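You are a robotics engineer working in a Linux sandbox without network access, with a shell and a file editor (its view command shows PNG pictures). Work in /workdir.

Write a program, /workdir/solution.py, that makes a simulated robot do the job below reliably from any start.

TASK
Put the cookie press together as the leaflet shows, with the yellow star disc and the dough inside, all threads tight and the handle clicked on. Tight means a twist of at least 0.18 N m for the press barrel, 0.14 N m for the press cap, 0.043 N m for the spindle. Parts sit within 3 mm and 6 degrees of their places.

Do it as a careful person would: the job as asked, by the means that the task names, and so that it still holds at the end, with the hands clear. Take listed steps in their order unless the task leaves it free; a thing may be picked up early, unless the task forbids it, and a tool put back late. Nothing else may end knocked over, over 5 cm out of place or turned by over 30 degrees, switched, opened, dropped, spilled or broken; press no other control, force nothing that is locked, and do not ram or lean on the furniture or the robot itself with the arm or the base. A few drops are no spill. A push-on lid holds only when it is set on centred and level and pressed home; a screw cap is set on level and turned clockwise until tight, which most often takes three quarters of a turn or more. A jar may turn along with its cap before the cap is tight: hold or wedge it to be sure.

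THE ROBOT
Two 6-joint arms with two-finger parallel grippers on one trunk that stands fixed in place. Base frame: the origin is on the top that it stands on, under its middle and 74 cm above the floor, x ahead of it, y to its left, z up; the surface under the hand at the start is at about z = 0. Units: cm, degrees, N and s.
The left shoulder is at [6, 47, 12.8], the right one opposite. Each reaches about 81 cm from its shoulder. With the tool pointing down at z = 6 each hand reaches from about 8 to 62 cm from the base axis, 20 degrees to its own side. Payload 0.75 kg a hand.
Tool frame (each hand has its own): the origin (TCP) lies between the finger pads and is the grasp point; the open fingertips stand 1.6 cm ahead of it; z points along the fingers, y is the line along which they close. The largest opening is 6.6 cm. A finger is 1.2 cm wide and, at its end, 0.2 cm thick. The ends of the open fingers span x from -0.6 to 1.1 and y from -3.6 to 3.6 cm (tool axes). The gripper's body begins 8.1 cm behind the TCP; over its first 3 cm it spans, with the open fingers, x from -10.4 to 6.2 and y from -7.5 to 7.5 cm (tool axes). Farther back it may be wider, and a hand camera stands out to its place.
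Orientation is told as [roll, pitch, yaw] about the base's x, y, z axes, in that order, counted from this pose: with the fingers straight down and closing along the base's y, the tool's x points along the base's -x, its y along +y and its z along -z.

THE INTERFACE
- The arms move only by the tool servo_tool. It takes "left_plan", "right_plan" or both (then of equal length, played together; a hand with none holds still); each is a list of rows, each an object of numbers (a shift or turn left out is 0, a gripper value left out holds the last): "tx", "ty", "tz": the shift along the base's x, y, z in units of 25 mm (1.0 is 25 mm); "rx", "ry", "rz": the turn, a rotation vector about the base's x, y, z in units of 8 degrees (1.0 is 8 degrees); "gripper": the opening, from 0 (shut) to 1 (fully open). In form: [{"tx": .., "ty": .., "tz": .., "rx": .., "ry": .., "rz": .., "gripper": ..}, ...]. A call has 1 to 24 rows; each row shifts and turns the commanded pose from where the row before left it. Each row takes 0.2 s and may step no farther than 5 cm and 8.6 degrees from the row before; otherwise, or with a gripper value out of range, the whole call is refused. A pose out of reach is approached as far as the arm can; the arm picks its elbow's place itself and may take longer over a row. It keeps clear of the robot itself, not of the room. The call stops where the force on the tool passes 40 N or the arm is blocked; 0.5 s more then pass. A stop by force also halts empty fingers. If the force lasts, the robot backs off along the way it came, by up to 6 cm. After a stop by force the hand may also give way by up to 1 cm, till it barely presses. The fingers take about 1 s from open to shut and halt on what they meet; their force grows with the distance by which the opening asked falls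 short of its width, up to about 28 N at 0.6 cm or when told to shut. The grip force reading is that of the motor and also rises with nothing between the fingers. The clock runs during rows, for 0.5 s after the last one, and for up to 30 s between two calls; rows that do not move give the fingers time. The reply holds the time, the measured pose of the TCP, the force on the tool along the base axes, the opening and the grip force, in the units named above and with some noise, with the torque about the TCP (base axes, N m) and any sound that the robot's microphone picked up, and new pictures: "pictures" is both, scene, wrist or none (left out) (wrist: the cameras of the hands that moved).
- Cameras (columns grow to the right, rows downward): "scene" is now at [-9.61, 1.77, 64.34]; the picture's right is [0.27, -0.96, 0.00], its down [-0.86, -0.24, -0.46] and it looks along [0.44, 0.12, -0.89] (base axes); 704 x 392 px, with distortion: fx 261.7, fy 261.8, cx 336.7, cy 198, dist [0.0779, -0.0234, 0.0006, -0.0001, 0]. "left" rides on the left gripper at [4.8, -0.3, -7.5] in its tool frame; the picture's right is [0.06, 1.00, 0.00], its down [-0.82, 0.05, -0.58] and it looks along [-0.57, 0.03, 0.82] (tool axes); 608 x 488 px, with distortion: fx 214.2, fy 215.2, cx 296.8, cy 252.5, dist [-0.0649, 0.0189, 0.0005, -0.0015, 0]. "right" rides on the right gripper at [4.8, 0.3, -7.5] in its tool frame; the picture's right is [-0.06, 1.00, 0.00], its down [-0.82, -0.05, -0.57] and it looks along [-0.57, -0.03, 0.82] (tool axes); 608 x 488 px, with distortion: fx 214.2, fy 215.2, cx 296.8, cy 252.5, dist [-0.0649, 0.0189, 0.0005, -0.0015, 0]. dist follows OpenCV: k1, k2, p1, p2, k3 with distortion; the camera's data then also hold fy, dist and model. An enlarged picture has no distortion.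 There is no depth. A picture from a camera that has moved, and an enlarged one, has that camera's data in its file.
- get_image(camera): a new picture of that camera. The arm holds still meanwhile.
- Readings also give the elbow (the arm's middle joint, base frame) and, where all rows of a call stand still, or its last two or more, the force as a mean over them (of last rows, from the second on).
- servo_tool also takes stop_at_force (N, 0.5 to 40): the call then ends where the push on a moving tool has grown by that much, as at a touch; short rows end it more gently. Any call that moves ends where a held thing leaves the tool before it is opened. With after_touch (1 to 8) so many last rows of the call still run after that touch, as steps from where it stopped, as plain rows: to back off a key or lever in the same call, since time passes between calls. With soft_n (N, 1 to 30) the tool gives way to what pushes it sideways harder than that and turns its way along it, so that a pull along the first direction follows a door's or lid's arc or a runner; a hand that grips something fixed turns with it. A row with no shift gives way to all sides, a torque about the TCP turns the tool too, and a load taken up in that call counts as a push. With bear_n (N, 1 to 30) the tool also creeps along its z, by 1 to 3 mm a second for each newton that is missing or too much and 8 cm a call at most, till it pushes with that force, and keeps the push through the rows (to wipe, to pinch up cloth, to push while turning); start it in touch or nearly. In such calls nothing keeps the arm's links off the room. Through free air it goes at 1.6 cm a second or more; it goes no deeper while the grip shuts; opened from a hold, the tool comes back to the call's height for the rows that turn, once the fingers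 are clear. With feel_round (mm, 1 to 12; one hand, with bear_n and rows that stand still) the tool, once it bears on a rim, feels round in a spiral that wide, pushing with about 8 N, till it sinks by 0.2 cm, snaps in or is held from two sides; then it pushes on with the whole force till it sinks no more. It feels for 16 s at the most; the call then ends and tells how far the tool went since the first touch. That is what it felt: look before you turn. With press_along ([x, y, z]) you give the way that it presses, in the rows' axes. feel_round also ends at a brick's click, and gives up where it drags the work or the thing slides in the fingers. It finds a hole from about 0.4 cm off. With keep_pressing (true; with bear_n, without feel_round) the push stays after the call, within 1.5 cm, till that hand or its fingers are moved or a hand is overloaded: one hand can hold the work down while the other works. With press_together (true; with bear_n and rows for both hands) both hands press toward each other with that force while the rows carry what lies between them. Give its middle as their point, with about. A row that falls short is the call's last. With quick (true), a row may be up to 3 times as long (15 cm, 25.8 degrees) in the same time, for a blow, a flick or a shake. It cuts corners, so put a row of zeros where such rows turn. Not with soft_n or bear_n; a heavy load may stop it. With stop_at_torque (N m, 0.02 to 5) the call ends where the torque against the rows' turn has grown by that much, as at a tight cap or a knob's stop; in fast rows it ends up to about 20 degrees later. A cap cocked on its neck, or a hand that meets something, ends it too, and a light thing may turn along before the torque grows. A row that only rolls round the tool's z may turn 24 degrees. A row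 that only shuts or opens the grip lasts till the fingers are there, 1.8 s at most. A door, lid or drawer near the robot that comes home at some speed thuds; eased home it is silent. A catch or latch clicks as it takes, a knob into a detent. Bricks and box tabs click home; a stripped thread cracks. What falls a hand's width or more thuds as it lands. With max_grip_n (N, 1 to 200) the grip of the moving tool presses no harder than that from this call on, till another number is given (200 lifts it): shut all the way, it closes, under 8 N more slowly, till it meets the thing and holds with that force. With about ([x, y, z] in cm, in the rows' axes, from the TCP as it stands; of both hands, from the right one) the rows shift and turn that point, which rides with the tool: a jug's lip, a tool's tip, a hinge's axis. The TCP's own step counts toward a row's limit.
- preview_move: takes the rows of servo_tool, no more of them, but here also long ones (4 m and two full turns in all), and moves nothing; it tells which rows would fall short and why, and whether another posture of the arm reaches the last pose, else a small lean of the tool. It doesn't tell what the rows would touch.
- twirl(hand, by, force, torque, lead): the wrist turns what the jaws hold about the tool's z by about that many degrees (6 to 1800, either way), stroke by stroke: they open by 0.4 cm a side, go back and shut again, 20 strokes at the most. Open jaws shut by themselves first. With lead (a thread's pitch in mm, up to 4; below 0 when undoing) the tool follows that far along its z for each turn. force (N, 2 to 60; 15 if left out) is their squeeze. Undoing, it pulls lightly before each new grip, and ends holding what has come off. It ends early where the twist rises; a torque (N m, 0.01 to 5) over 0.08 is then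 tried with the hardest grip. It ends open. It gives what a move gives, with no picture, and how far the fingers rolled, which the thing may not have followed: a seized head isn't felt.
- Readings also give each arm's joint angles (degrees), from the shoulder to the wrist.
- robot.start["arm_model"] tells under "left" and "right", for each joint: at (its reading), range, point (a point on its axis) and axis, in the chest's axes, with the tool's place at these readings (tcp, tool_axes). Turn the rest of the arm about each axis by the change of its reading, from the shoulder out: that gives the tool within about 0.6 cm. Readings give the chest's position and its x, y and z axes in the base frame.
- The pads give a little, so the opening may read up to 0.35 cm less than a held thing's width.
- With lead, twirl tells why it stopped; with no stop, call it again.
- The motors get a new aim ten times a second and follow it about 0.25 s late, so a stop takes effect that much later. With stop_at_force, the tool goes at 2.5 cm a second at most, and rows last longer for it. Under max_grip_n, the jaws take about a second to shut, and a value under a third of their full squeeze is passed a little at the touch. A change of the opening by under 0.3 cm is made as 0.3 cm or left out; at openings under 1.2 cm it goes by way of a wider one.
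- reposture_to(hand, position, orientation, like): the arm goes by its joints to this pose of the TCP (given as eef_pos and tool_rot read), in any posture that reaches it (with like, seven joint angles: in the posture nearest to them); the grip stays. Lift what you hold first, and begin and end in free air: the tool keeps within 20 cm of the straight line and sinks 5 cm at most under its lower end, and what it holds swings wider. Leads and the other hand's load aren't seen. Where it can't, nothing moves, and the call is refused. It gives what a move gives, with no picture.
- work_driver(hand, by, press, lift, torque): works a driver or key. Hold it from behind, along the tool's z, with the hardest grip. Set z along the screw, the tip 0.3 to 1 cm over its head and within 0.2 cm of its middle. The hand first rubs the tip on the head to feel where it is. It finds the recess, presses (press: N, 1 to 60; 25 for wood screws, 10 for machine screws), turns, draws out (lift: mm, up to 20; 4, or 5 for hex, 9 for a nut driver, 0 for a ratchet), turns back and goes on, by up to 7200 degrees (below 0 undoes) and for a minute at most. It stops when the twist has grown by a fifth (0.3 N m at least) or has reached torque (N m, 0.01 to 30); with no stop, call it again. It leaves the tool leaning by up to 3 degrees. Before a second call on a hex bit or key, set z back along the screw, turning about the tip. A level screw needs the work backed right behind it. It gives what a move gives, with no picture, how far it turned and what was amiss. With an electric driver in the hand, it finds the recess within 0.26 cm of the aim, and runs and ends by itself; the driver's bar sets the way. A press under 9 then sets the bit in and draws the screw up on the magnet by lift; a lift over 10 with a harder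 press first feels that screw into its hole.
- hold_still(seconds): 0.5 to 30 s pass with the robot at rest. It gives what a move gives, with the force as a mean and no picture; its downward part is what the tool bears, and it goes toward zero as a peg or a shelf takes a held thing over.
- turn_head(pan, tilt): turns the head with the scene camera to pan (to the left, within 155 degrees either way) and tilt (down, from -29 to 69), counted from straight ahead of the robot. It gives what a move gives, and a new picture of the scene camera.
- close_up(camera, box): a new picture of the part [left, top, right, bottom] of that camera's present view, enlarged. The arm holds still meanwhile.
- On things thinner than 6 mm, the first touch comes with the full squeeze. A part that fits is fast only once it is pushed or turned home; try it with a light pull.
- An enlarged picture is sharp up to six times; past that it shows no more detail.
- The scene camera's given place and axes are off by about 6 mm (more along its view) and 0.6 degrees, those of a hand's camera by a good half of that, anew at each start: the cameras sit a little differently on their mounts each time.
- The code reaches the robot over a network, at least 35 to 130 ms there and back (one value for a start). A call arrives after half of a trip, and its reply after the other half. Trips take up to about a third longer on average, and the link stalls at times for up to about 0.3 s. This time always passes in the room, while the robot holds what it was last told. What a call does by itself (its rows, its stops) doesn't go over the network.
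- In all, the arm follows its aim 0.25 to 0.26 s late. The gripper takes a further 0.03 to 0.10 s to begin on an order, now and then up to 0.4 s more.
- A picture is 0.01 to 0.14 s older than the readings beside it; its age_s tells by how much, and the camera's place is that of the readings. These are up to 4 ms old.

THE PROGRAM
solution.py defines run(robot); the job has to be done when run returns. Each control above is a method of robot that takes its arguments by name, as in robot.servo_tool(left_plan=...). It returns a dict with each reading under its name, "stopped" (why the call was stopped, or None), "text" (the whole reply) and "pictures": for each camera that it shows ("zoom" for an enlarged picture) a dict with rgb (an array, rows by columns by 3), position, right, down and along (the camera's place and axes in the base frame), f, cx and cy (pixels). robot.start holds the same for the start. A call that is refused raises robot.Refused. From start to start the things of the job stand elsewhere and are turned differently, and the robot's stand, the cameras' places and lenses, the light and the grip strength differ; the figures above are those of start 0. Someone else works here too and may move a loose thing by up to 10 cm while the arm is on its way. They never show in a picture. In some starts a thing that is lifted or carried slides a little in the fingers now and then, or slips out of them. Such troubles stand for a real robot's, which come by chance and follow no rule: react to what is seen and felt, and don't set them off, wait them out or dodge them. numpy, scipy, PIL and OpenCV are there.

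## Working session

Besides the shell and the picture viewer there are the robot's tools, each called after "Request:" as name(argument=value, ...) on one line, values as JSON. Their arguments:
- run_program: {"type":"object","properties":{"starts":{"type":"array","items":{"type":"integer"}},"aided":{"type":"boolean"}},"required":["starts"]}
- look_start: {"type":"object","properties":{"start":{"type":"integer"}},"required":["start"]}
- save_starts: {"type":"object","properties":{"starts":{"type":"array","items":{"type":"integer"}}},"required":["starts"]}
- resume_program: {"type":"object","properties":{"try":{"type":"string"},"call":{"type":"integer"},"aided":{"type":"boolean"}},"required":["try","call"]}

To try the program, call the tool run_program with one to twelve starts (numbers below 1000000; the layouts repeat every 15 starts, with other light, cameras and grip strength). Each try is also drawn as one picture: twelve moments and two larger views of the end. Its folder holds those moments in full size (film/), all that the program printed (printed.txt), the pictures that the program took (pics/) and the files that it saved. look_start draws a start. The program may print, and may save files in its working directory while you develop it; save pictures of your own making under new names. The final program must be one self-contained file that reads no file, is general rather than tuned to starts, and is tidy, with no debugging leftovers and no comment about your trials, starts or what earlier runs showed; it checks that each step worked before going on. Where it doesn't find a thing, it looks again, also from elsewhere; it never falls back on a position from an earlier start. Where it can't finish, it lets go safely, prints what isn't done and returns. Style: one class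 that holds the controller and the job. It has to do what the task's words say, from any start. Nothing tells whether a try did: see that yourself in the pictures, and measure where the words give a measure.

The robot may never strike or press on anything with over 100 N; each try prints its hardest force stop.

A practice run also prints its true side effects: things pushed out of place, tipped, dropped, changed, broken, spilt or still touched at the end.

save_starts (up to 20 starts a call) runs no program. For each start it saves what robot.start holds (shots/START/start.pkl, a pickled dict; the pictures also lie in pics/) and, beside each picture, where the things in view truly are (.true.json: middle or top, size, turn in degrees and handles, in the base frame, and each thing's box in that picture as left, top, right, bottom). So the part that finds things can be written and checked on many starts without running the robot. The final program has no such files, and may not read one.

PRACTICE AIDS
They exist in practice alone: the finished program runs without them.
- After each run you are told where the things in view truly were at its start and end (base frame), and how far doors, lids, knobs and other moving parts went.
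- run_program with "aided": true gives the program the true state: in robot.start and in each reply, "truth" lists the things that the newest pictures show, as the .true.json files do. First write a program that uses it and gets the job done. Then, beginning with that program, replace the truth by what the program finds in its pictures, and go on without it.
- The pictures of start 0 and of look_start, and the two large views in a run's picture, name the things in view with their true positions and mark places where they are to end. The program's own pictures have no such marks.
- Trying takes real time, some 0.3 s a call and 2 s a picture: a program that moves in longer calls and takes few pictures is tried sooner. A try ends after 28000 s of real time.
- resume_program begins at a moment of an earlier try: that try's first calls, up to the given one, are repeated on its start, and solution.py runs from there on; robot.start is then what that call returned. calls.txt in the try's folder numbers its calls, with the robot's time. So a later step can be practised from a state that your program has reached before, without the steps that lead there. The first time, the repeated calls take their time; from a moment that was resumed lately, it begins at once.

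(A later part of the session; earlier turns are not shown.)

View /workdir/pics/m.png

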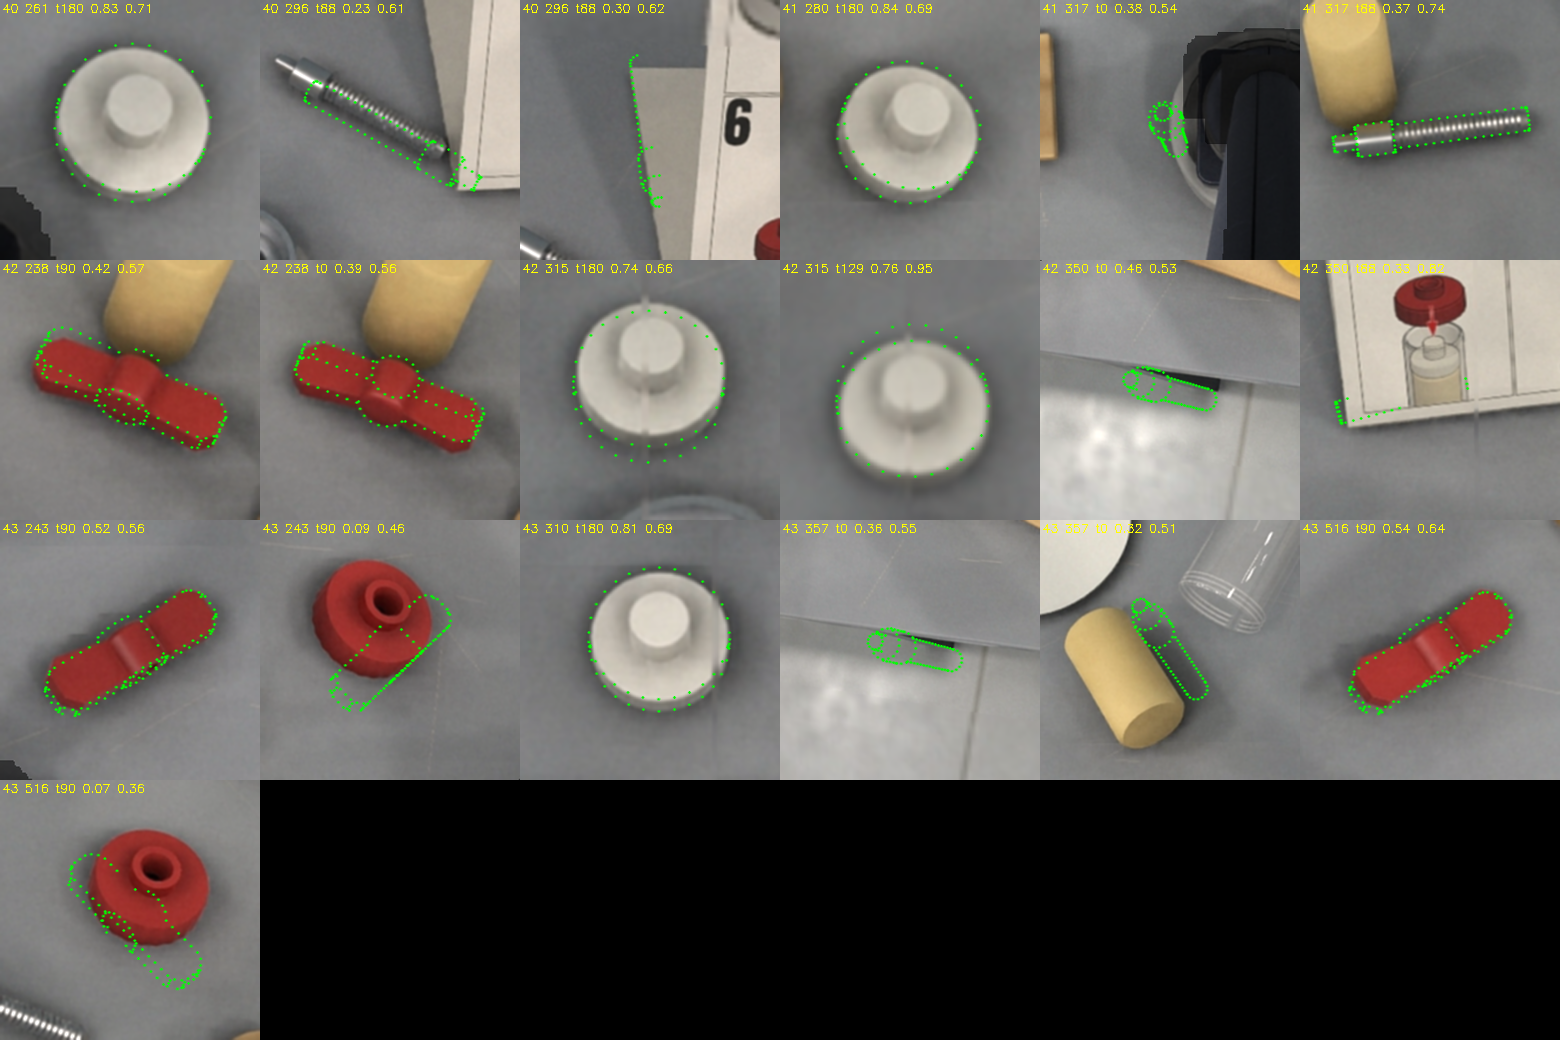

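```bash
cd /workdir; wc -l src/*.py dev/*.py | tail -40; cat src/a_base.py src/b_shapes.py
```

```text
    38 dev/exp.py
    16 dev/f1.py
    17 dev/fall.py
    17 dev/fall2.py
   123 dev/fit0.py
    27 dev/fitself.py
    35 dev/fitself2.py
    13 dev/g1.py
    19 dev/g2.py
    17 dev/g3.py
    14 dev/g4.py
    12 dev/g5.py
    12 dev/h1.py
    41 dev/harness.py
     8 dev/jr.py
    21 dev/kin.py
    18 dev/ld.py
     9 dev/mm.py
    15 dev/mont.py
    21 dev/off.py
    77 dev/p1.py
    82 dev/p2.py
    44 dev/p3.py
    33 dev/p4.py
    14 dev/pl.py
    27 dev/probe.py
    17 dev/rp.py
    17 dev/ry.py
    20 dev/slide.py
    32 dev/slide2.py
    23 dev/slide3.py
    16 dev/slides.py
    26 dev/sn.py
    13 dev/t1.py
     9 dev/tr.py
    92 dev/trace.py
     9 dev/tz.py
     8 dev/v1.py
    10 dev/zs.py
  3365 total
"""Put the cookie press together: foot ring, star disc, barrel, dough, piston, cap, spindle, handle.

Units are cm, degrees and N. A pose is a 4x4 matrix. Joints are counted the same way on both arms
(waist, shoulder, elbow, forearm roll, wrist pitch, wrist roll); a growing wrist roll is clockwise
seen from above when the fingers point down.
"""
from contextlib import suppress
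from functools import cache, partial
from itertools import pairwise, product
from operator import itemgetter
from types import SimpleNamespace as Record

import cv2
import numpy as np
from scipy.spatial.transform import Rotation

# ---------------------------------------------------------------- geometry

X, Y, Z = np.eye(3)
DOWN = np.diag([-1.0, 1.0, -1.0])


def norm(v):
    return np.linalg.norm(v, axis=-1)


def unit(v):
    return v / (norm(v)[..., None] + 1e-12)


def turn(vector):
    return Rotation.from_rotvec(vector, degrees=True).as_matrix()


def turn_of(matrix):
    return Rotation.from_matrix(matrix).as_rotvec(degrees=True)


def pose(place=(0, 0, 0), axes=np.eye(3)):
    place, axes = np.asarray(place, float), np.asarray(axes)
    result = np.zeros(np.broadcast_shapes(place.shape[:-1], axes.shape[:-2]) + (4, 4))
    result[..., :3, :3], result[..., :3, 3], result[..., 3, 3] = axes, place, 1
    return result


def inverse(T):
    back = np.swapaxes(T[..., :3, :3], -1, -2)
    return pose(-(back @ T[..., :3, 3:])[..., 0], back)


def carry(T, points):
    """Points (..., n, 3) taken through the poses T."""
    return points @ np.swapaxes(T[..., :3, :3], -1, -2) + T[..., None, :3, 3]


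def moved(T, step):
    """T shifted by step[:3] and turned about its own origin by step[3:]."""
    return pose(T[..., :3, 3] + step[..., :3], turn(step[..., 3:]) @ T[..., :3, :3])


def step_between(A, B):
    turned = turn_of(B[..., :3, :3] @ np.swapaxes(A[..., :3, :3], -1, -2))
    return np.concatenate([B[..., :3, 3] - A[..., :3, 3], turned], -1)


def shifted(T, shift):
    return pose(T[..., :3, 3] + shift, T[..., :3, :3])


def about(axis, degrees):
    return turn(np.multiply.outer(degrees, axis).reshape(-1, 3)).reshape(np.shape(degrees) + (3, 3))


def swing(a, b):
    """The least turn that takes the direction a to b."""
    return Rotation.align_vectors(b, a)[0].as_matrix()


def tilt_of(T):
    """Angle between a pose's z and the vertical, 0 to 180."""
    return np.degrees(np.arccos(np.clip(T[..., 2, 2], -1, 1)))


# ---------------------------------------------------------------- the arms

HANDS = ("left", "right")
SHOULDER = {"left": np.array([6.0, 47.0, 12.8]), "right": np.array([6.0, -47.0, 12.8])}
UPPER_ARM, FOREARM, WRIST_TO_TCP, UPPER_ARM_KINK = 30.59, 30.0, 19.97, 11.22
JOINT_LOW = np.array([-170, -100, 33, -120, 16, -168])
JOINT_HIGH = np.array([170, 66, 172, 120, 122, 168])
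JOINT_STIFFNESS = np.array([43, 265, 227, 10, 37, 10.4])      # N m / rad
JOINT_PLAY = np.array([0.3, 0.8, 1.0, 0.45, 0.35, 0.3])       # width of each joint's friction band
JOINT_SAG = np.array([0, -0.54, -0.45, 0, -0.1, 0])           # command minus reading, mid-band
JOINT_LIFT = np.array([0, 0.02, 0, 0, 0, 0])                  # how both grow with each cm of reach beyond 22
FULL_OPENING, FINGER_TIP = 6.6, 1.6
FINGER_CORNERS = np.array([(-0.6, 0, FINGER_TIP), (1.1, 0, FINGER_TIP)])


def links(hand, q):
    """Elbow, wrist and the frames after each joint, for joint vectors (..., 6)."""
    q = np.asarray(q, float)
    frames = [about(Z, q[..., 0])]
    for joint, axis in zip(range(1, 6), (Y, Y, Z, Y, Z)):
        frames.append(frames[-1] @ about(axis, q[..., joint]))
    elbow = SHOULDER[hand] + UPPER_ARM * frames[1] @ about(Y, UPPER_ARM_KINK)[:, 2]
    return elbow, elbow + FOREARM * frames[2][..., 2], frames


def forward(hand, q):
    _, wrist, frames = links(hand, q)
    return pose(wrist + WRIST_TO_TCP * frames[5][..., 2], frames[5])


def solve(hand, T):
    """Joints for the tool poses T; the elbow comes out stretched where T is out of reach."""
    d = T[..., :3, 3] - WRIST_TO_TCP * T[..., :3, 2] - SHOULDER[hand]
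    waist = np.degrees(np.arctan2(d[..., 1], d[..., 0]))
    cos = (norm(d) ** 2 - UPPER_ARM ** 2 - FOREARM ** 2) / (2 * UPPER_ARM * FOREARM)
    bend = np.arccos(np.clip(cos, -1, 1))
    upper = (np.arctan2(norm(d[..., :2]), d[..., 2])
             - np.arctan2(FOREARM * np.sin(bend), UPPER_ARM + FOREARM * np.cos(bend)))
    shoulder, elbow = np.degrees(upper) - UPPER_ARM_KINK, np.degrees(bend) + UPPER_ARM_KINK
    M = np.swapaxes(about(Z, waist) @ about(Y, shoulder + elbow), -1, -2) @ T[..., :3, :3]
    wrist = np.degrees([np.arctan2(M[..., 1, 2], M[..., 0, 2]), np.arccos(np.clip(M[..., 2, 2], -1, 1)),
                        np.arctan2(M[..., 2, 1], -M[..., 2, 0])])
    return np.stack([waist, shoulder, elbow, *wrist], -1)


def jacobian(hand, q):
    """Shift (cm) and turn (degrees) of the tool for one degree of each joint."""
    elbow, wrist, frames = links(hand, q)
    tcp = wrist + WRIST_TO_TCP * frames[5][:, 2]
    axes = np.array([frame[:, k] for frame, k in zip(frames, (2, 1, 1, 2, 1, 2))])
    levers = tcp - np.array([SHOULDER[hand]] * 2 + [elbow] + [wrist] * 3)
    return np.vstack([np.radians(np.cross(axes, levers).T), axes.T])


def in_range(q):
    return ((q >= JOINT_LOW) & (q <= JOINT_HIGH)).all(-1)


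def hand_balls(width):
    """Balls (x, y, z, radius) in the tool frame that cover the gripper at an opening."""
    balls = []
    for back in (0.25, 0.8, 1.5, 2.3, 3.2, 4.3, 5.6, 7.0, 8.5):
        radius = max(0.25, 0.1 + 0.205 * back)
        for x in {min(-0.6 + radius, 0.25), 0.25, max(1.1 - radius, 0.25)}:
            balls += [(x, side * (width / 2 + radius), FINGER_TIP - back, radius) for side in (-1, 1)]
    balls += [(x, y, -10, 2.2) for x in (-1.5, 1.5) for y in (-5.4, -2.7, 0, 2.7, 5.4)]
    balls += [(4.4, y, -8.6, 2.4) for y in (-0.8, 0.8)]
    return np.array(balls + [(-4.5, 0, -11.8, 2.6), (-8.4, 0, -11.8, 2.6), (0, 0, -14, 4), (0, 0, -19, 3.6)])


def arm_balls(hand, q, width):
    """Middles (..., n, 3) and radii (n) of balls that cover hand and arm."""
    elbow, wrist, frames = links(hand, q)
    balls = hand_balls(width)
    share = np.linspace(0.15, 1, 7)[:, None]
    middles = [carry(pose(wrist + WRIST_TO_TCP * frames[5][..., 2], frames[5]), balls[:, :3]),
               wrist[..., None, :] + share * (elbow - wrist)[..., None, :],
               elbow[..., None, :] + share[:4] * (SHOULDER[hand] - elbow)[..., None, :]]
    return np.concatenate(middles, -2), np.concatenate([balls[:, 3], np.full(11, 3.8)])


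# ---------------------------------------------------------------- the things

def tube(radius, bottom, top, bore=0.0, taper=0.0):
    return Record(round=True, outer=radius, inner=bore, bottom=bottom, top=top, taper=taper)


def slab(half_length, half_width, bottom, top, taper=0.0):
    return Record(round=False, outer=half_length, inner=half_width, bottom=bottom, top=top, taper=taper)


def shape(solids, colour=None, rims=(), walls=(), lines=(), ridges=(), squash=1.0):
    """Solids, colour and the edges that show: circles (radius, z), flanks (radius, z, z), straight
    lines (two ends) and bright circles. The origin is the middle of the underside, z the axis.
    Squash narrows it along its y. Scale is the number of pixels to a cm at which it is sought."""
    height = max(s.top for s in solids)
    size = max(np.hypot(np.hypot(s.outer, 0 if s.round else s.inner), max(s.top - height / 2, height / 2 - s.bottom))
               for s in solids)
    return Record(solids=solids, colour=colour, rims=rims, walls=walls, lines=np.array(lines), ridges=ridges,
                  stretch=np.array([1, squash, 1]), height=height, size=size, middle=height / 2 * Z,
                  scale=12 if ridges else min(9, 80 / size))


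def loop(corners):
    return list(zip(corners, corners[1:] + corners[:1]))


def disc(colour):
    return shape([tube(2.45, 0, 0.4)], colour, rims=[(2.45, 0), (2.45, 0.4)])


def dough(squash):
    return shape([tube(1.96, 0, 7.2)], "beige", rims=[(1.94, 0.05), (1.94, 7.15)], walls=[(2.0, 0.2, 7.0)], squash=squash)


# Ranges of log(red / green), log(green / blue) and log brightness, counted from the table's grey.
COLOURS = {
    "red": [(0.7, 3), (-0.5, 0.6), (-2, 0.5)],
    "yellow": [(0.05, 0.5), (0.75, 3), (-1.5, 1)],
    "green": [(-2, -0.35), (0.25, 1.5), (-1.2, 0.5)],
    "blue": [(-1.2, -0.15), (-1.3, -0.3), (-1.2, 0.5)],
    "beige": [(0.08, 0.5), (0.25, 0.9), (-1.0, 1)],
    "white": [(-0.08, 0.16), (-0.06, 0.24), (0.1, 2)],
    "metal": [(-0.2, 0.15), (-0.2, 0.2), (-1.2, 2)],
}
WING = [(-3.5, 2.05), (3.5, 2.05), (4, 1.55), (4, 0.5), (3.5, 0), (-3.5, 0), (-4, 0.5), (-4, 1.55)]
ARM_BASE = [tube(11.8, 0, 2.2), tube(9.8, 2.2, 7.5), tube(5.5, 7.5, 12)]
SHAPES = {
    "ring": shape([tube(4.0, 0, 0.25, 1.82), tube(4.0, 0.25, 1.35, 1.82, 0.95), tube(2.95, 1.35, 2.7, 2.55)], "metal",
                  rims=[(4.0, 0.25), (2.97, 1.3), (2.95, 2.7), (2.67, 2.7), (1.82, 1.35)], walls=[(2.95, 1.3, 2.7)]),
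    "disc": disc("yellow"),
    "barrel": shape([tube(2.5, 0, 10.5, 2.2)], "clear", walls=[(2.5, 1.2, 9.3)],
                    ridges=[(2.49, z) for z in (0.2, 0.5, 0.8, 9.6, 9.9, 10.2)]),
    "dough": dough(1),
    "gripped dough": dough(0.875),
    "piston": shape([tube(2.1, 0, 1.2), tube(0.9, 1.2, 2.7)], "white",
                    rims=[(2.08, 0.05), (2.08, 1.18), (0.9, 1.2), (0.87, 2.66)], walls=[(2.1, 0, 1.2), (0.9, 1.2, 2.7)]),
    "cap": shape([tube(2.9, 0, 1.1, 2.58), tube(2.9, 1.0, 1.65, 0.62), tube(1.2, 1.6, 2.6, 0.8)], "red",
                 rims=[(2.92, 0.1), (2.58, 0), (0.62, 1.0), (2.83, 1.65), (1.2, 1.65), (1.2, 2.62), (0.8, 2.62)],
                 walls=[(2.9, 0, 1.65)]),
    "spindle": shape([tube(0.6, 0, 6.8), tube(0.8, 6.8, 8.8), tube(0.4, 8.8, 10)], "metal",
                     rims=[(0.6, 0), (0.8, 6.9), (0.74, 8.78), (0.38, 9.93)],
                     walls=[(0.6, 0, 6.8), (0.8, 6.8, 8.8), (0.4, 8.8, 10)]),
    "handle": shape([tube(1.1, 0, 2.3), slab(3.8, 0.45, 0, 2.05)], "red", rims=[(1.1, 0), (1.0, 2.25)],
                    walls=[(1.1, 0, 2.1)], lines=[edge for y in (-0.45, 0.45) for edge in loop([(x, y, z) for x, z in WING])]
                    + [((x, -0.45, z), (x, 0.45, z)) for x, z in WING]),
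    "green disc": disc("green"),
    "blue disc": disc("blue"),
    "block": shape([tube(3, 0, 0.75), tube(1.6, 0.75, 3.6, 0.83)], "beige",
                   rims=[(3, 0), (2.98, 0.75), (1.6, 0.75), (1.6, 3.6), (0.85, 3.6)], walls=[(1.6, 0.75, 3.6)]),
    "saucer": shape([tube(5.6, 0, 0.7)], "white", rims=[(5.6, 0.7)]),
    "board": shape([slab(11.5, 3.5, 0, 1.2)]),
    "leaflet": shape([slab(21, 15.3, 0, 26.5, 0.577)], "white",
                     lines=loop([(-21, -15.3, 0), (21, -15.3, 0), (21, 0, 26.5), (-21, 0, 26.5)])),
    "mast foot": shape([tube(5.3, 0, 6)]),
    "mast": shape([tube(2.3, 0, 62)]),
    "left base": shape(ARM_BASE),
    "right base": shape(ARM_BASE),
}
ROBOT_BODY = {"mast foot": pose(), "mast": pose(2.5 * X, turn(-17 * Y)),
              "left base": pose(SHOULDER["left"] * [1, 1, 0]), "right base": pose(SHOULDER["right"] * [1, 1, 0])}
# Tilts about its x at which a thing may rest, each with the yaws at which to seek it; more of them after a fall.
HALF_TURN, FULL_TURN = range(0, 180, 12), range(0, 360, 12)
RESTS = {"leaflet": [(0, range(-130, -49, 8))], "barrel": [(0, [0]), (90, HALF_TURN)], "dough": [(0, [0]), (90, HALF_TURN)],
         "spindle": [(88, FULL_TURN)], "handle": [(0, HALF_TURN)]}
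TUMBLES = {"piston": [(180, [0]), (129, FULL_TURN[::2]), (90, FULL_TURN[::2])], "cap": [(180, [0]), (90, FULL_TURN[::2])],
           "spindle": [(0, [0])], "handle": [(180, HALF_TURN), (90, FULL_TURN)]}
THREAD_PITCH = 0.3
POST_TOP, SAUCER_WELL, BLOCK_WELL = 2.2, 0.6, 0.8
TABLE_CORNERS = np.array([(-10, -44, 0), (-10, 42, 0), (44, 42, 5), (44, -48, 5)])
TABLE_CELLS = [np.array([x, y, 2.0]) for x in range(-8, 57, 8) for y in range(-52, 53, 8)]


def part(grip, width, opening, force, rim=0.0, entered=0.0, lands=0.0, seat=0.0, turns=0, push=0, tight=0.0):
    """How a part is taken and fitted: the TCP's height on it, its width there, the opening and squeeze for it;
    the heights of its underside at the rim, once it has entered, where it lands or is let go, and in its place;
    for a thread the degrees that it needs, the push that keeps the foot from turning, and the twist asked."""
    return Record(**locals())


PARTS = {
    "ring": part(3.0, 5.76, 6.6, 20),
    "disc": part(1.15, 4.8, 6.0, 15, 3.1, 3.5, 3.2, 1.4),
    "barrel": part(9.5, 4.85, 6.6, 200, 2.7, 2.52, 2.35, 1.8, turns=720, push=18, tight=0.18),
    "dough": part(6.8, 3.5, 5.3, 5, 12.3, 8.5, 7.4, 1.8),
    "piston": part(3.05, 1.68, 3.0, 15, 12.3, 9.9, 9.25, 8.95),
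    "cap": part(3.4, 2.2, 3.8, 200, 12.3, 12.08, 11.9, 11.3, turns=720, push=20, tight=0.14),
    "spindle": part(8.6, 1.48, 3.0, 200, 13.9, 13.7, 13.5, 12.6, turns=1080, push=7, tight=0.043),
    "handle": part(2.6, 2.1, 3.6, 200, 22.6, 22.05, 21.55, 21.45),
}
# How a part is taken that does not stand upright; here grip is the point of its axis that comes between the pads.
ASLANT = {"ring": part(2.0, 5.76, 6.6, 20), "disc": part(0.2, 4.8, 6.4, 15), "barrel": part(5.25, 4.8, 6.6, 200),
          "dough": part(3.6, 3.5, 5.3, 5), "piston": part(0.7, 4.1, 6.0, 15), "cap": part(0.95, 5.7, 6.6, 20),
          "spindle": part(7.8, 1.4, 3.4, 200), "handle": part(1.15, 2.15, 3.4, 200)}
LONG = ("barrel", "dough", "spindle")


def distance(name, points):
    """Signed distance of points, given in a thing's own frame, from its surface."""
    x, y, z = np.moveaxis(points / SHAPES[name].stretch, -1, 0)
    radial, nearest = np.hypot(x, y), np.inf
    for s in SHAPES[name].solids:
        drawn_in, slant = s.taper * (np.clip(z, s.bottom, s.top) - s.bottom), np.hypot(1, s.taper)
        if s.round:
            side = np.maximum((radial - s.outer + drawn_in) / slant, s.inner - radial if s.inner else -np.inf)
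        else:
            side = np.maximum(np.abs(x) - s.outer, (np.abs(y) - s.inner + drawn_in) / slant)
        end = np.maximum(s.bottom - z, z - s.top)
        outside = np.hypot(np.maximum(side, 0), np.maximum(end, 0))
        nearest = np.minimum(nearest, outside + np.minimum(np.maximum(side, end), 0))
    return nearest


def circle(radius, z, count):
    angle = np.linspace(0, 2 * np.pi, count, endpoint=False)
    return np.stack([radius * np.cos(angle), radius * np.sin(angle), np.full(count, z)], -1)


@cache
def hull(name):
    """Points spread over the outside of a thing."""
    points = []
    for s in SHAPES[name].solids:
        for z in np.linspace(s.bottom, s.top, int((s.top - s.bottom) / 2.5) + 2):
            if s.round:
                points += list(circle(s.outer - s.taper * (z - s.bottom), z, 12))
            else:
                half = s.inner - s.taper * (z - s.bottom)
                points += [(x, y, z) for x in np.linspace(-s.outer, s.outer, 5) for y in (-half, half)]
    return np.array(points)


@cache
def flesh(name):
    """Points spread through the inside of a thing."""
    looks = SHAPES[name]
    points = looks.middle + np.random.default_rng(0).uniform(-1, 1, (20000, 3)) * looks.size
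    return points[distance(name, points) < -0.1][:50]


@cache
def resting(name, fallen):
    """The poses in which a thing may rest on the table, with its middle over the origin."""
    poses = []
    for tilt, yaws in RESTS.get(name, [(0, [0])]) + fallen * TUMBLES.get(name, []):
        for yaw in yaws:
            axes = turn(yaw * Z) @ turn(tilt * X)
            place = -axes @ SHAPES[name].middle
            poses.append(pose([*place[:2], -(hull(name) @ axes.T)[:, 2].min()], axes))
    return poses
```

```bash
cd /workdir; cat src/c_vision.py
```

```text
# ---------------------------------------------------------------- pictures

def outline(name, eye):
    """Points along a thing's edges as an eye in its frame sees them, their directions, and which are bright lines."""
    looks, points, ways = SHAPES[name], [], []
    spacing, eye = max(0.45, looks.size / 16), eye / looks.stretch
    for radius, z in [*looks.rims, *looks.ridges]:
        points.append(circle(radius, z, 10 + int(4 * radius / spacing)))
        ways.append(np.cross(Z, points[-1]))
    bright = np.concatenate([np.full(len(p), k >= len(looks.rims)) for k, p in enumerate(points)] + [[]])
    lines = list(looks.lines)
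    for radius, bottom, top in looks.walls:
        aside = np.degrees(np.arccos(min(radius / (norm(eye[:2]) + 1e-9), 1)))
        for angle in (aside, -aside) if aside else ():
            foot = turn(angle * Z) @ unit(eye * [1, 1, 0]) * radius
            lines.append((foot + bottom * Z, foot + top * Z))
    for a, b in lines:
        count = int(norm(b - a) / spacing) + 1
        points.append(a + np.outer((np.arange(count) + 0.5) / count, b - a))
        ways.append(np.tile(b - a, (count, 1)))
    points = np.vstack(points) * looks.stretch
    return points, unit(np.vstack(ways) * looks.stretch), np.r_[bright, np.zeros(len(points) - len(bright))] > 0


def shaded(points, eye, blockers):
    """Which points are hidden from the eye by blockers, a list of (name, pose)."""
    rays, hidden = unit(eye - points), np.zeros(len(points), bool)
    for name, T in blockers:
        looks = SHAPES[name]
        offset = T[:3, 3] + T[:3, :3] @ looks.middle - points
        along = (offset * rays).sum(1)
        half = np.sqrt(np.maximum(looks.size ** 2 - norm(offset) ** 2 + along ** 2, 0))
        near = ~hidden & (half > 0) & (along + half > 0.1)
        if looks.colour != "clear" and near.any():
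            first, last = np.maximum(along - half, 0.1)[near], np.minimum(along + half, norm(eye - points))[near]
            reach = first[:, None] + np.outer(last - first, np.linspace(0, 1, 36) ** 1.4)
            probes = points[near, None] + reach[..., None] * rays[near, None]
            hidden[near] = (distance(name, carry(inverse(T), probes)) < -0.04).any(1)
    return hidden


def camera_pose(picture):
    axes = np.array([picture["right"], picture["down"], picture["along"]], float).T
    return pose(picture["position"], Rotation.from_matrix(axes).as_matrix())


def pixels(picture, points):
    """Where points of the camera's frame appear in a picture."""
    x, y = np.moveaxis(np.clip(points[..., :2] / np.maximum(points[..., 2:], 1e-3), -3, 3), -1, 0)
    k1, k2, p1, p2, k3 = picture.get("dist", np.zeros(5))
    r2 = x * x + y * y
    swell = 1 + r2 * (k1 + r2 * (k2 + r2 * k3))
    swell = np.where(r2 < 3.5, swell, 2)
    u = x * swell + 2 * p1 * x * y + p2 * (r2 + 2 * x * x)
    v = y * swell + 2 * p2 * x * y + p1 * (r2 + 2 * y * y)
    return np.stack([picture["f"] * u + picture["cx"], picture.get("fy", picture["f"]) * v + picture["cy"]], -1)


def sample(image, places, border=cv2.BORDER_REPLICATE):
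    return cv2.remap(image, places.astype(np.float32), None, cv2.INTER_LINEAR, borderMode=border)


def blur(image, sigma):
    return cv2.GaussianBlur(image, (0, 0), sigma)


def view_of(camera, picture):
    """A picture with the table's grey, by which colours are judged, and the part that the black robot leaves free."""
    rgb = cv2.medianBlur(np.ascontiguousarray(picture["rgb"]), 5).astype(np.float32) + 1
    light, rows = rgb.mean(2), len(rgb)
    upper = rgb[:rows // 2, 100:-100] if camera in HANDS else rgb[rows // 4:3 * rows // 4, 200:-200]
    plain = upper[(upper.max(2) < 1.45 * upper.min(2)) & (upper.mean(2) > 0.55 * np.percentile(light, 80))]
    grey = np.median(plain, axis=0)
    dark = cv2.morphologyEx((rgb.max(2) < 0.5 * grey.max()).astype(np.uint8), cv2.MORPH_OPEN, np.ones((3, 3)))
    _, labels, stats, _ = cv2.connectedComponentsWithStats(dark)
    robot = dark * (stats[labels, cv2.CC_STAT_AREA] > 5000)
    free = cv2.erode(1 - robot, np.ones((7, 7)), borderType=cv2.BORDER_CONSTANT, borderValue=0)
    return Record(camera=camera, pictures=[picture | {"rgb": picture["rgb"].astype(np.float32) / grey}],
                  free=free.astype(np.float32))


def add_detail(view, zoom):
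    """Add an enlarged picture to a view, brought to the same brightness and colour."""
    whole, rgb = view.pictures[0], zoom["rgb"].astype(np.float32)
    v, u = np.mgrid[:rgb.shape[0]:4, :rgb.shape[1]:4]
    rays = np.dstack([(u - zoom["cx"]) / zoom["f"], (v - zoom["cy"]) / zoom["f"], np.ones(u.shape)])
    ratio = blur(sample(whole["rgb"], pixels(whole, rays)) + 0.01, 2) / blur(rgb[::4, ::4] + 1, 2)
    view.pictures.append(zoom | {"rgb": rgb * np.median(ratio, axis=(0, 1))})


def cut(view, middle, half, scale):
    """The view as a camera would show it that looks straight at middle: 2 * half cm wide, scale pixels to a cm."""
    depth, ahead = norm(middle), unit(middle)
    right = unit(np.cross(Y, ahead))
    axes, centre = np.stack([right, np.cross(ahead, right), ahead], 1), int(half * scale)
    u, v = np.meshgrid(*[np.arange(-centre, centre + 1) / scale] * 2)
    rays = np.stack([u, v, np.full_like(u, depth)], -1) @ axes.T
    for k, picture in enumerate(view.pictures):
        places, native = pixels(picture, rays), picture["f"] / middle[2]
        inside = ((places > 1) & (places < np.array(picture["rgb"].shape[1::-1]) - 2)).all(-1)
        if k == 0:
            image, free = np.ones_like(rays, np.float32), sample(view.free, places, cv2.BORDER_CONSTANT) > 0.9
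            sharpness = native
        if inside.any():
            softness = round(2 * native / scale) / 5
            if softness not in picture:
                picture[softness] = blur(picture["rgb"], softness) if softness > 0.5 else picture["rgb"]
            image[inside] = sample(picture[softness], places)[inside]
            sharpness = native if inside[centre, centre] else sharpness
    return Record(image=image, free=free, frame=pose(axes=axes), depth=depth, scale=scale, centre=centre,
                  sharpness=sharpness, cues={})


def spots(patch, points):
    """Where points of a patch's frame appear in it."""
    return patch.centre + patch.scale * patch.depth * points[..., :2] / points[..., 2:]


def drawn(patch, name, T, blockers):
    """The edges of a thing at T that nothing hides: points (patch frame), spots, normals, brightness flags."""
    points, ways, bright = outline(name, inverse(T)[:3, 3])
    points, ways = carry(T, points), ways @ T[:3, :3].T
    own = (points[:, 2] > 1) & ~shaded(points, np.zeros(3), [(name, T)])
    keep = own & ~shaded(points, np.zeros(3), blockers)
    at = spots(patch, points[keep])
    normals = unit(spots(patch, points[keep] + 0.01 * ways[keep]) - at)[:, ::-1] * [1, -1]
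    return Record(points=points[keep], at=at, normals=normals, bright=bright[keep], whole=own.sum() + 1e-9)


def cues(patch, colour):
    """For each pixel of a patch: how clearly an edge runs there, and how well it agrees with a colour.

    An edge is two planes that hold twice its angle. A clear thing shows by the fine stripes of its threads."""
    if colour not in patch.cues:
        image = np.log(patch.image + 0.25)
        if colour == "clear":
            light = blur(image.mean(2), 0.6)
            peaks, dips = (blur(np.minimum(cv2.morphologyEx(light, kind, np.ones((3, 3))), 0.04), 2)
                           for kind in (cv2.MORPH_TOPHAT, cv2.MORPH_BLACKHAT))
            stripes = np.maximum(0.7 * np.minimum(peaks, dips) + 0.5 * peaks - 0.0025, 0)
            edge, agrees = None, stripes / np.hypot(stripes, 0.007) * patch.free
        else:
            image = blur(image, 0.9)
            gx, gy = cv2.Sobel(image, -1, 1, 0) / 8, cv2.Sobel(image, -1, 0, 1) / 8
            xx, yy, xy = (gx * gx).mean(2), (gy * gy).mean(2), (gx * gy).mean(2)
            edge = np.dstack([xx - yy, 2 * xy]) * (patch.free / (xx + yy + 0.012 ** 2))[..., None]
            red, green, blue = np.moveaxis(np.log(blur(patch.image, 0.9) + 0.03), -1, 0)
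            agrees = patch.free * 1.0
            for value, (low, high) in zip((red - green, green - blue, (red + green + blue) / 3), COLOURS[colour]):
                agrees *= np.clip(1 - np.maximum(low - value, value - high) / 0.08, 0, 1)
        patch.cues[colour] = edge, agrees
    return patch.cues[colour]


def scores(patch, name, T, blockers, shifts):
    """How well a thing at T explains a patch, for each whole-pixel shift of its image, and how much of it shows."""
    def under(image, at):
        places = np.add.outer(shifts @ [1, len(image)], np.rint(at).astype(int) @ [1, len(image)])
        return image.reshape(-1, *image.shape[2:]).take(places, 0, mode="clip")

    edge, agrees = cues(patch, SHAPES[name].colour)
    edges = drawn(patch, name, T, blockers)
    free = under(patch.free, edges.at)
    seen, (nx, ny) = free.sum(1), edges.normals.T
    if SHAPES[name].colour == "clear":
        along = under(agrees, edges.at[edges.bright]).sum(1)
        return along / (free[:, edges.bright].sum(1) + 0.15 * edges.whole), seen / edges.whole
    along = np.tensordot(under(edge, edges.at), np.stack([nx * nx - ny * ny, 2 * nx * ny], -1))
    body = carry(T, flesh(name))
    body = spots(patch, body[~shaded(body, np.zeros(3), blockers)])
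    coloured = (under(agrees, body).sum(1) + 0.5) / (under(patch.free, body).sum(1) + 1)
    return along / (seen + 0.15 * edges.whole) * np.minimum(coloured / 0.7, 1), seen / edges.whole


def square(reach, pace=1):
    span = np.arange(-int(reach), int(reach) + 1, pace)
    return np.stack(np.meshgrid(span, span), -1).reshape(-1, 2)


def sensitivity(patch, edges, middle):
    """How far each edge point moves along its normal for a shift, and a turn about middle."""
    depth = edges.points[:, 2:]
    push = np.hstack([edges.normals, -(edges.normals * edges.points[:, :2]).sum(1, keepdims=True) / depth])
    push *= patch.depth / depth
    return np.hstack([push, np.radians(np.cross(edges.points - middle, push))])


def locate(patch, name, T, blockers, prior):
    """The step within the prior that suits a patch best: any shift across it, with the likeliest distortion."""
    middle = patch.depth * Z
    lateral = np.linalg.inv(prior[:2, :2] + 0.07 ** 2 * np.eye(2))
    shifts = square(3.6 * patch.scale / np.sqrt(np.linalg.eigvalsh(lateral)[0]))
    surprise = ((shifts @ lateral) * shifts).sum(1) / patch.scale ** 2
    shifts, surprise = shifts[surprise < 13], surprise[surprise < 13]
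    follows = prior[:, :2] @ lateral
    sizes, axes = np.linalg.eigh(prior - follows @ prior[:2])
    root = axes * np.sqrt(np.maximum(sizes, 0))
    effect = sensitivity(patch, drawn(patch, name, T, []), middle) @ root
    sizes, axes = np.linalg.eigh(effect.T @ effect / len(effect))
    pace = 1.1 / patch.scale / np.sqrt(sizes[-1])
    best = -1, None
    for amount in pace * np.arange(-min(int(2.6 / pace), 12), min(int(2.6 / pace), 12) + 1):
        step = amount * root @ axes[:, -1]
        score = scores(patch, name, moved_about(T, step, middle), blockers, shifts)[0] - 0.004 * (surprise + amount ** 2)
        if score.max() > best[0]:
            best = score.max(), step + follows @ shifts[score.argmax()] / patch.scale
    return best[1]


def lever(arm):
    """Takes a shift and turn of a frame to those of a point that lies arm away from its origin."""
    return np.block([[np.eye(3), np.radians(np.cross(np.eye(3), arm).T)], [np.zeros((3, 3)), np.eye(3)]])


def moved_about(T, step, point):
    return moved(T, np.r_[step[:3] + (turn(step[3:]) - np.eye(3)) @ (T[:3, 3] - point), step[3:]])


def snap(patch, edges, reach):
    """For each edge point: how far (cm) along its normal the nearest clear edge lies, and a weight."""
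    offsets = np.arange(-np.ceil(reach * patch.scale) - 3, np.ceil(reach * patch.scale) + 3.1)
    places = edges.at[:, None] + offsets[:, None] * edges.normals[:, None]
    aside = edges.normals[:, None, ::-1] * [1, -1] * 0.12 * patch.scale
    profile = sum(sample(patch.image, places + k * aside) for k in (-1, 0, 1)) / 3
    light = profile.mean(2)
    step = norm(profile[:, 3:-1] - profile[:, 1:-3]) / np.sqrt(3)
    ridge = light[:, 2:-2] - np.maximum(light[:, 4:], light[:, :-4]) * 0.5 - 0.25 * (light[:, 4:] + light[:, :-4])
    strength, offsets = np.where(edges.bright[:, None], ridge * 1.5, step), offsets[3:-3]
    before, here, after = strength[:, :-2], strength[:, 1:-1], strength[:, 2:]
    worth = (here >= before) * (here >= after) * np.clip(here, 0, 0.12) * np.exp(-1.4 * (offsets / patch.scale / reach) ** 2)
    best = np.arange(len(worth)), worth.argmax(1)
    between = 0.5 * (before - after)[best] / np.minimum((before - 2 * here + after)[best], -1e-6)
    free = sample(patch.free.astype(np.float32), edges.at[None])[0] > 0.9
    weight = free * (worth[best] > 0.004) * np.clip(here[best] / 0.06, 0, 1)
    return (offsets[best[1]] + np.clip(between, -1, 1)) / patch.scale, weight, free


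def fit(patch, name, T, blockers, prior, step):
    """Refine the step (shift and turn about its middle) that lays a thing's edges on a patch's.

    Returns the step, the information matrix and vector of the measurement, and the share of edges that fit."""
    middle = carry(T, SHAPES[name].middle[None])[0]
    noise = 0.02 + 0.35 / patch.sharpness
    for reach in 2 * noise + np.array([0.22, 0.14, 0.08, 0.04, 0.03, 0.03]) * 20 / patch.scale:
        edges = drawn(patch, name, moved_about(T, step, middle), blockers)
        if len(edges.at) < 8:
            return step, np.zeros((6, 6)), np.zeros(6), 0
        miss, weight, free = snap(patch, edges, reach)
        J = sensitivity(patch, edges, middle + step[:3])
        target = miss + J @ step
        for _ in range(3):
            left = (target - J @ step) / max(noise, 0.3 * reach)
            weights = weight / (1 + left ** 2) / (2 * noise) ** 2
            information, pull = J.T @ (J * weights[:, None]), J.T @ (target * weights)
            step = prior @ np.linalg.solve(information @ prior + np.eye(6), pull)
    close = np.abs(target - J @ step) < 1.5 * noise
    return step, information, pull, (close * np.minimum(2 * weight, 1)).sum() / max(free.sum(), 8)


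def best_fit(patch, name, T, blockers, prior, step):
    """The best of the fits that begin at a step and, unless that one is good, round about it and all over the prior.
    A thread's rings look alike, so the neighbouring ones are tried as well."""
    def best(starts):
        return max((fit(patch, name, T, blockers, prior, start) for start in starts), key=itemgetter(3))

    axis, result = np.r_[T[:3, 2], 0, 0, 0], best([step])
    if result[3] < 0.8 and np.trace(prior[:3, :3]) > 0.012:
        follows = prior[:, :2] @ np.linalg.inv(prior[:2, :2] + 1e-3 * np.eye(2))
        scattered = np.random.default_rng(0).multivariate_normal(np.zeros(6), prior, 20 if axis @ prior @ axis > 0.05 else 0)
        result = best([step, 0 * step, *(step + circle(0.33, 0, 6)[:, :2] @ follows.T), *scattered, *-scattered])
    return best(result[0] + np.outer([-1, 0, 1], THREAD_PITCH * axis)) if SHAPES[name].ridges else result


def lip(view, T, z, way):
    """How far the clear barrel at T (camera frame) seems to reach beyond its last thread ring at z, one way along
    its axis: the mean over its near and its far wall."""
    patch = cut(view, carry(T, z * Z[None])[0], 4, 70)
    along, slips, bands = np.arange(-1.5, 1.3, 0.01), np.arange(-0.4, 0.4, 0.005), np.arange(20)
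    comb = sum(weight * np.exp(-200 * (along[:, None] - slips + THREAD_PITCH * (k - 1) / 2) ** 2)
               for k, weight in enumerate((-3, 4, -3, 4, -3, 4, -3)))
    reaches = []
    for middle, half in ((0, 50), (180, 65)):
        arc = about(Z, middle + np.linspace(-half, half, 6 * len(bands))) @ unit(inverse(T)[:3, 3] * [1, 1, 0]) * 2.49
        wall = carry(inverse(patch.frame) @ T, arc[:, None] + np.outer(z + way * along, Z))
        strips = sample(patch.image, spots(patch, wall)).reshape(len(bands), 6, -1, 3).mean((1, 3))
        rings = strips @ comb
        slip = slips[np.where(np.abs(slips - slips[np.median(rings, 0).argmax()]) < 0.13, rings, -np.inf).argmax(1)]
        smooth = slip
        for _ in range(3):
            smooth = np.polyval(np.polyfit(bands, slip, 2, w=1 / (1 + ((smooth - slip) / 0.02) ** 2)), bands)
        beyond = np.arange(0.11, 0.48, 0.01)
        profiles = np.array([np.interp(beyond + shift, along, strip) for shift, strip in zip(smooth, strips)])
        steps = np.median(profiles[:, 4:] - profiles[:, :-4], 0) ** 2
        steps[0] += 0.001 * (middle == 0)
        reaches.append(np.average(beyond[2:-2], weights=steps))
    return np.average(reaches, weights=(1, 2))
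```

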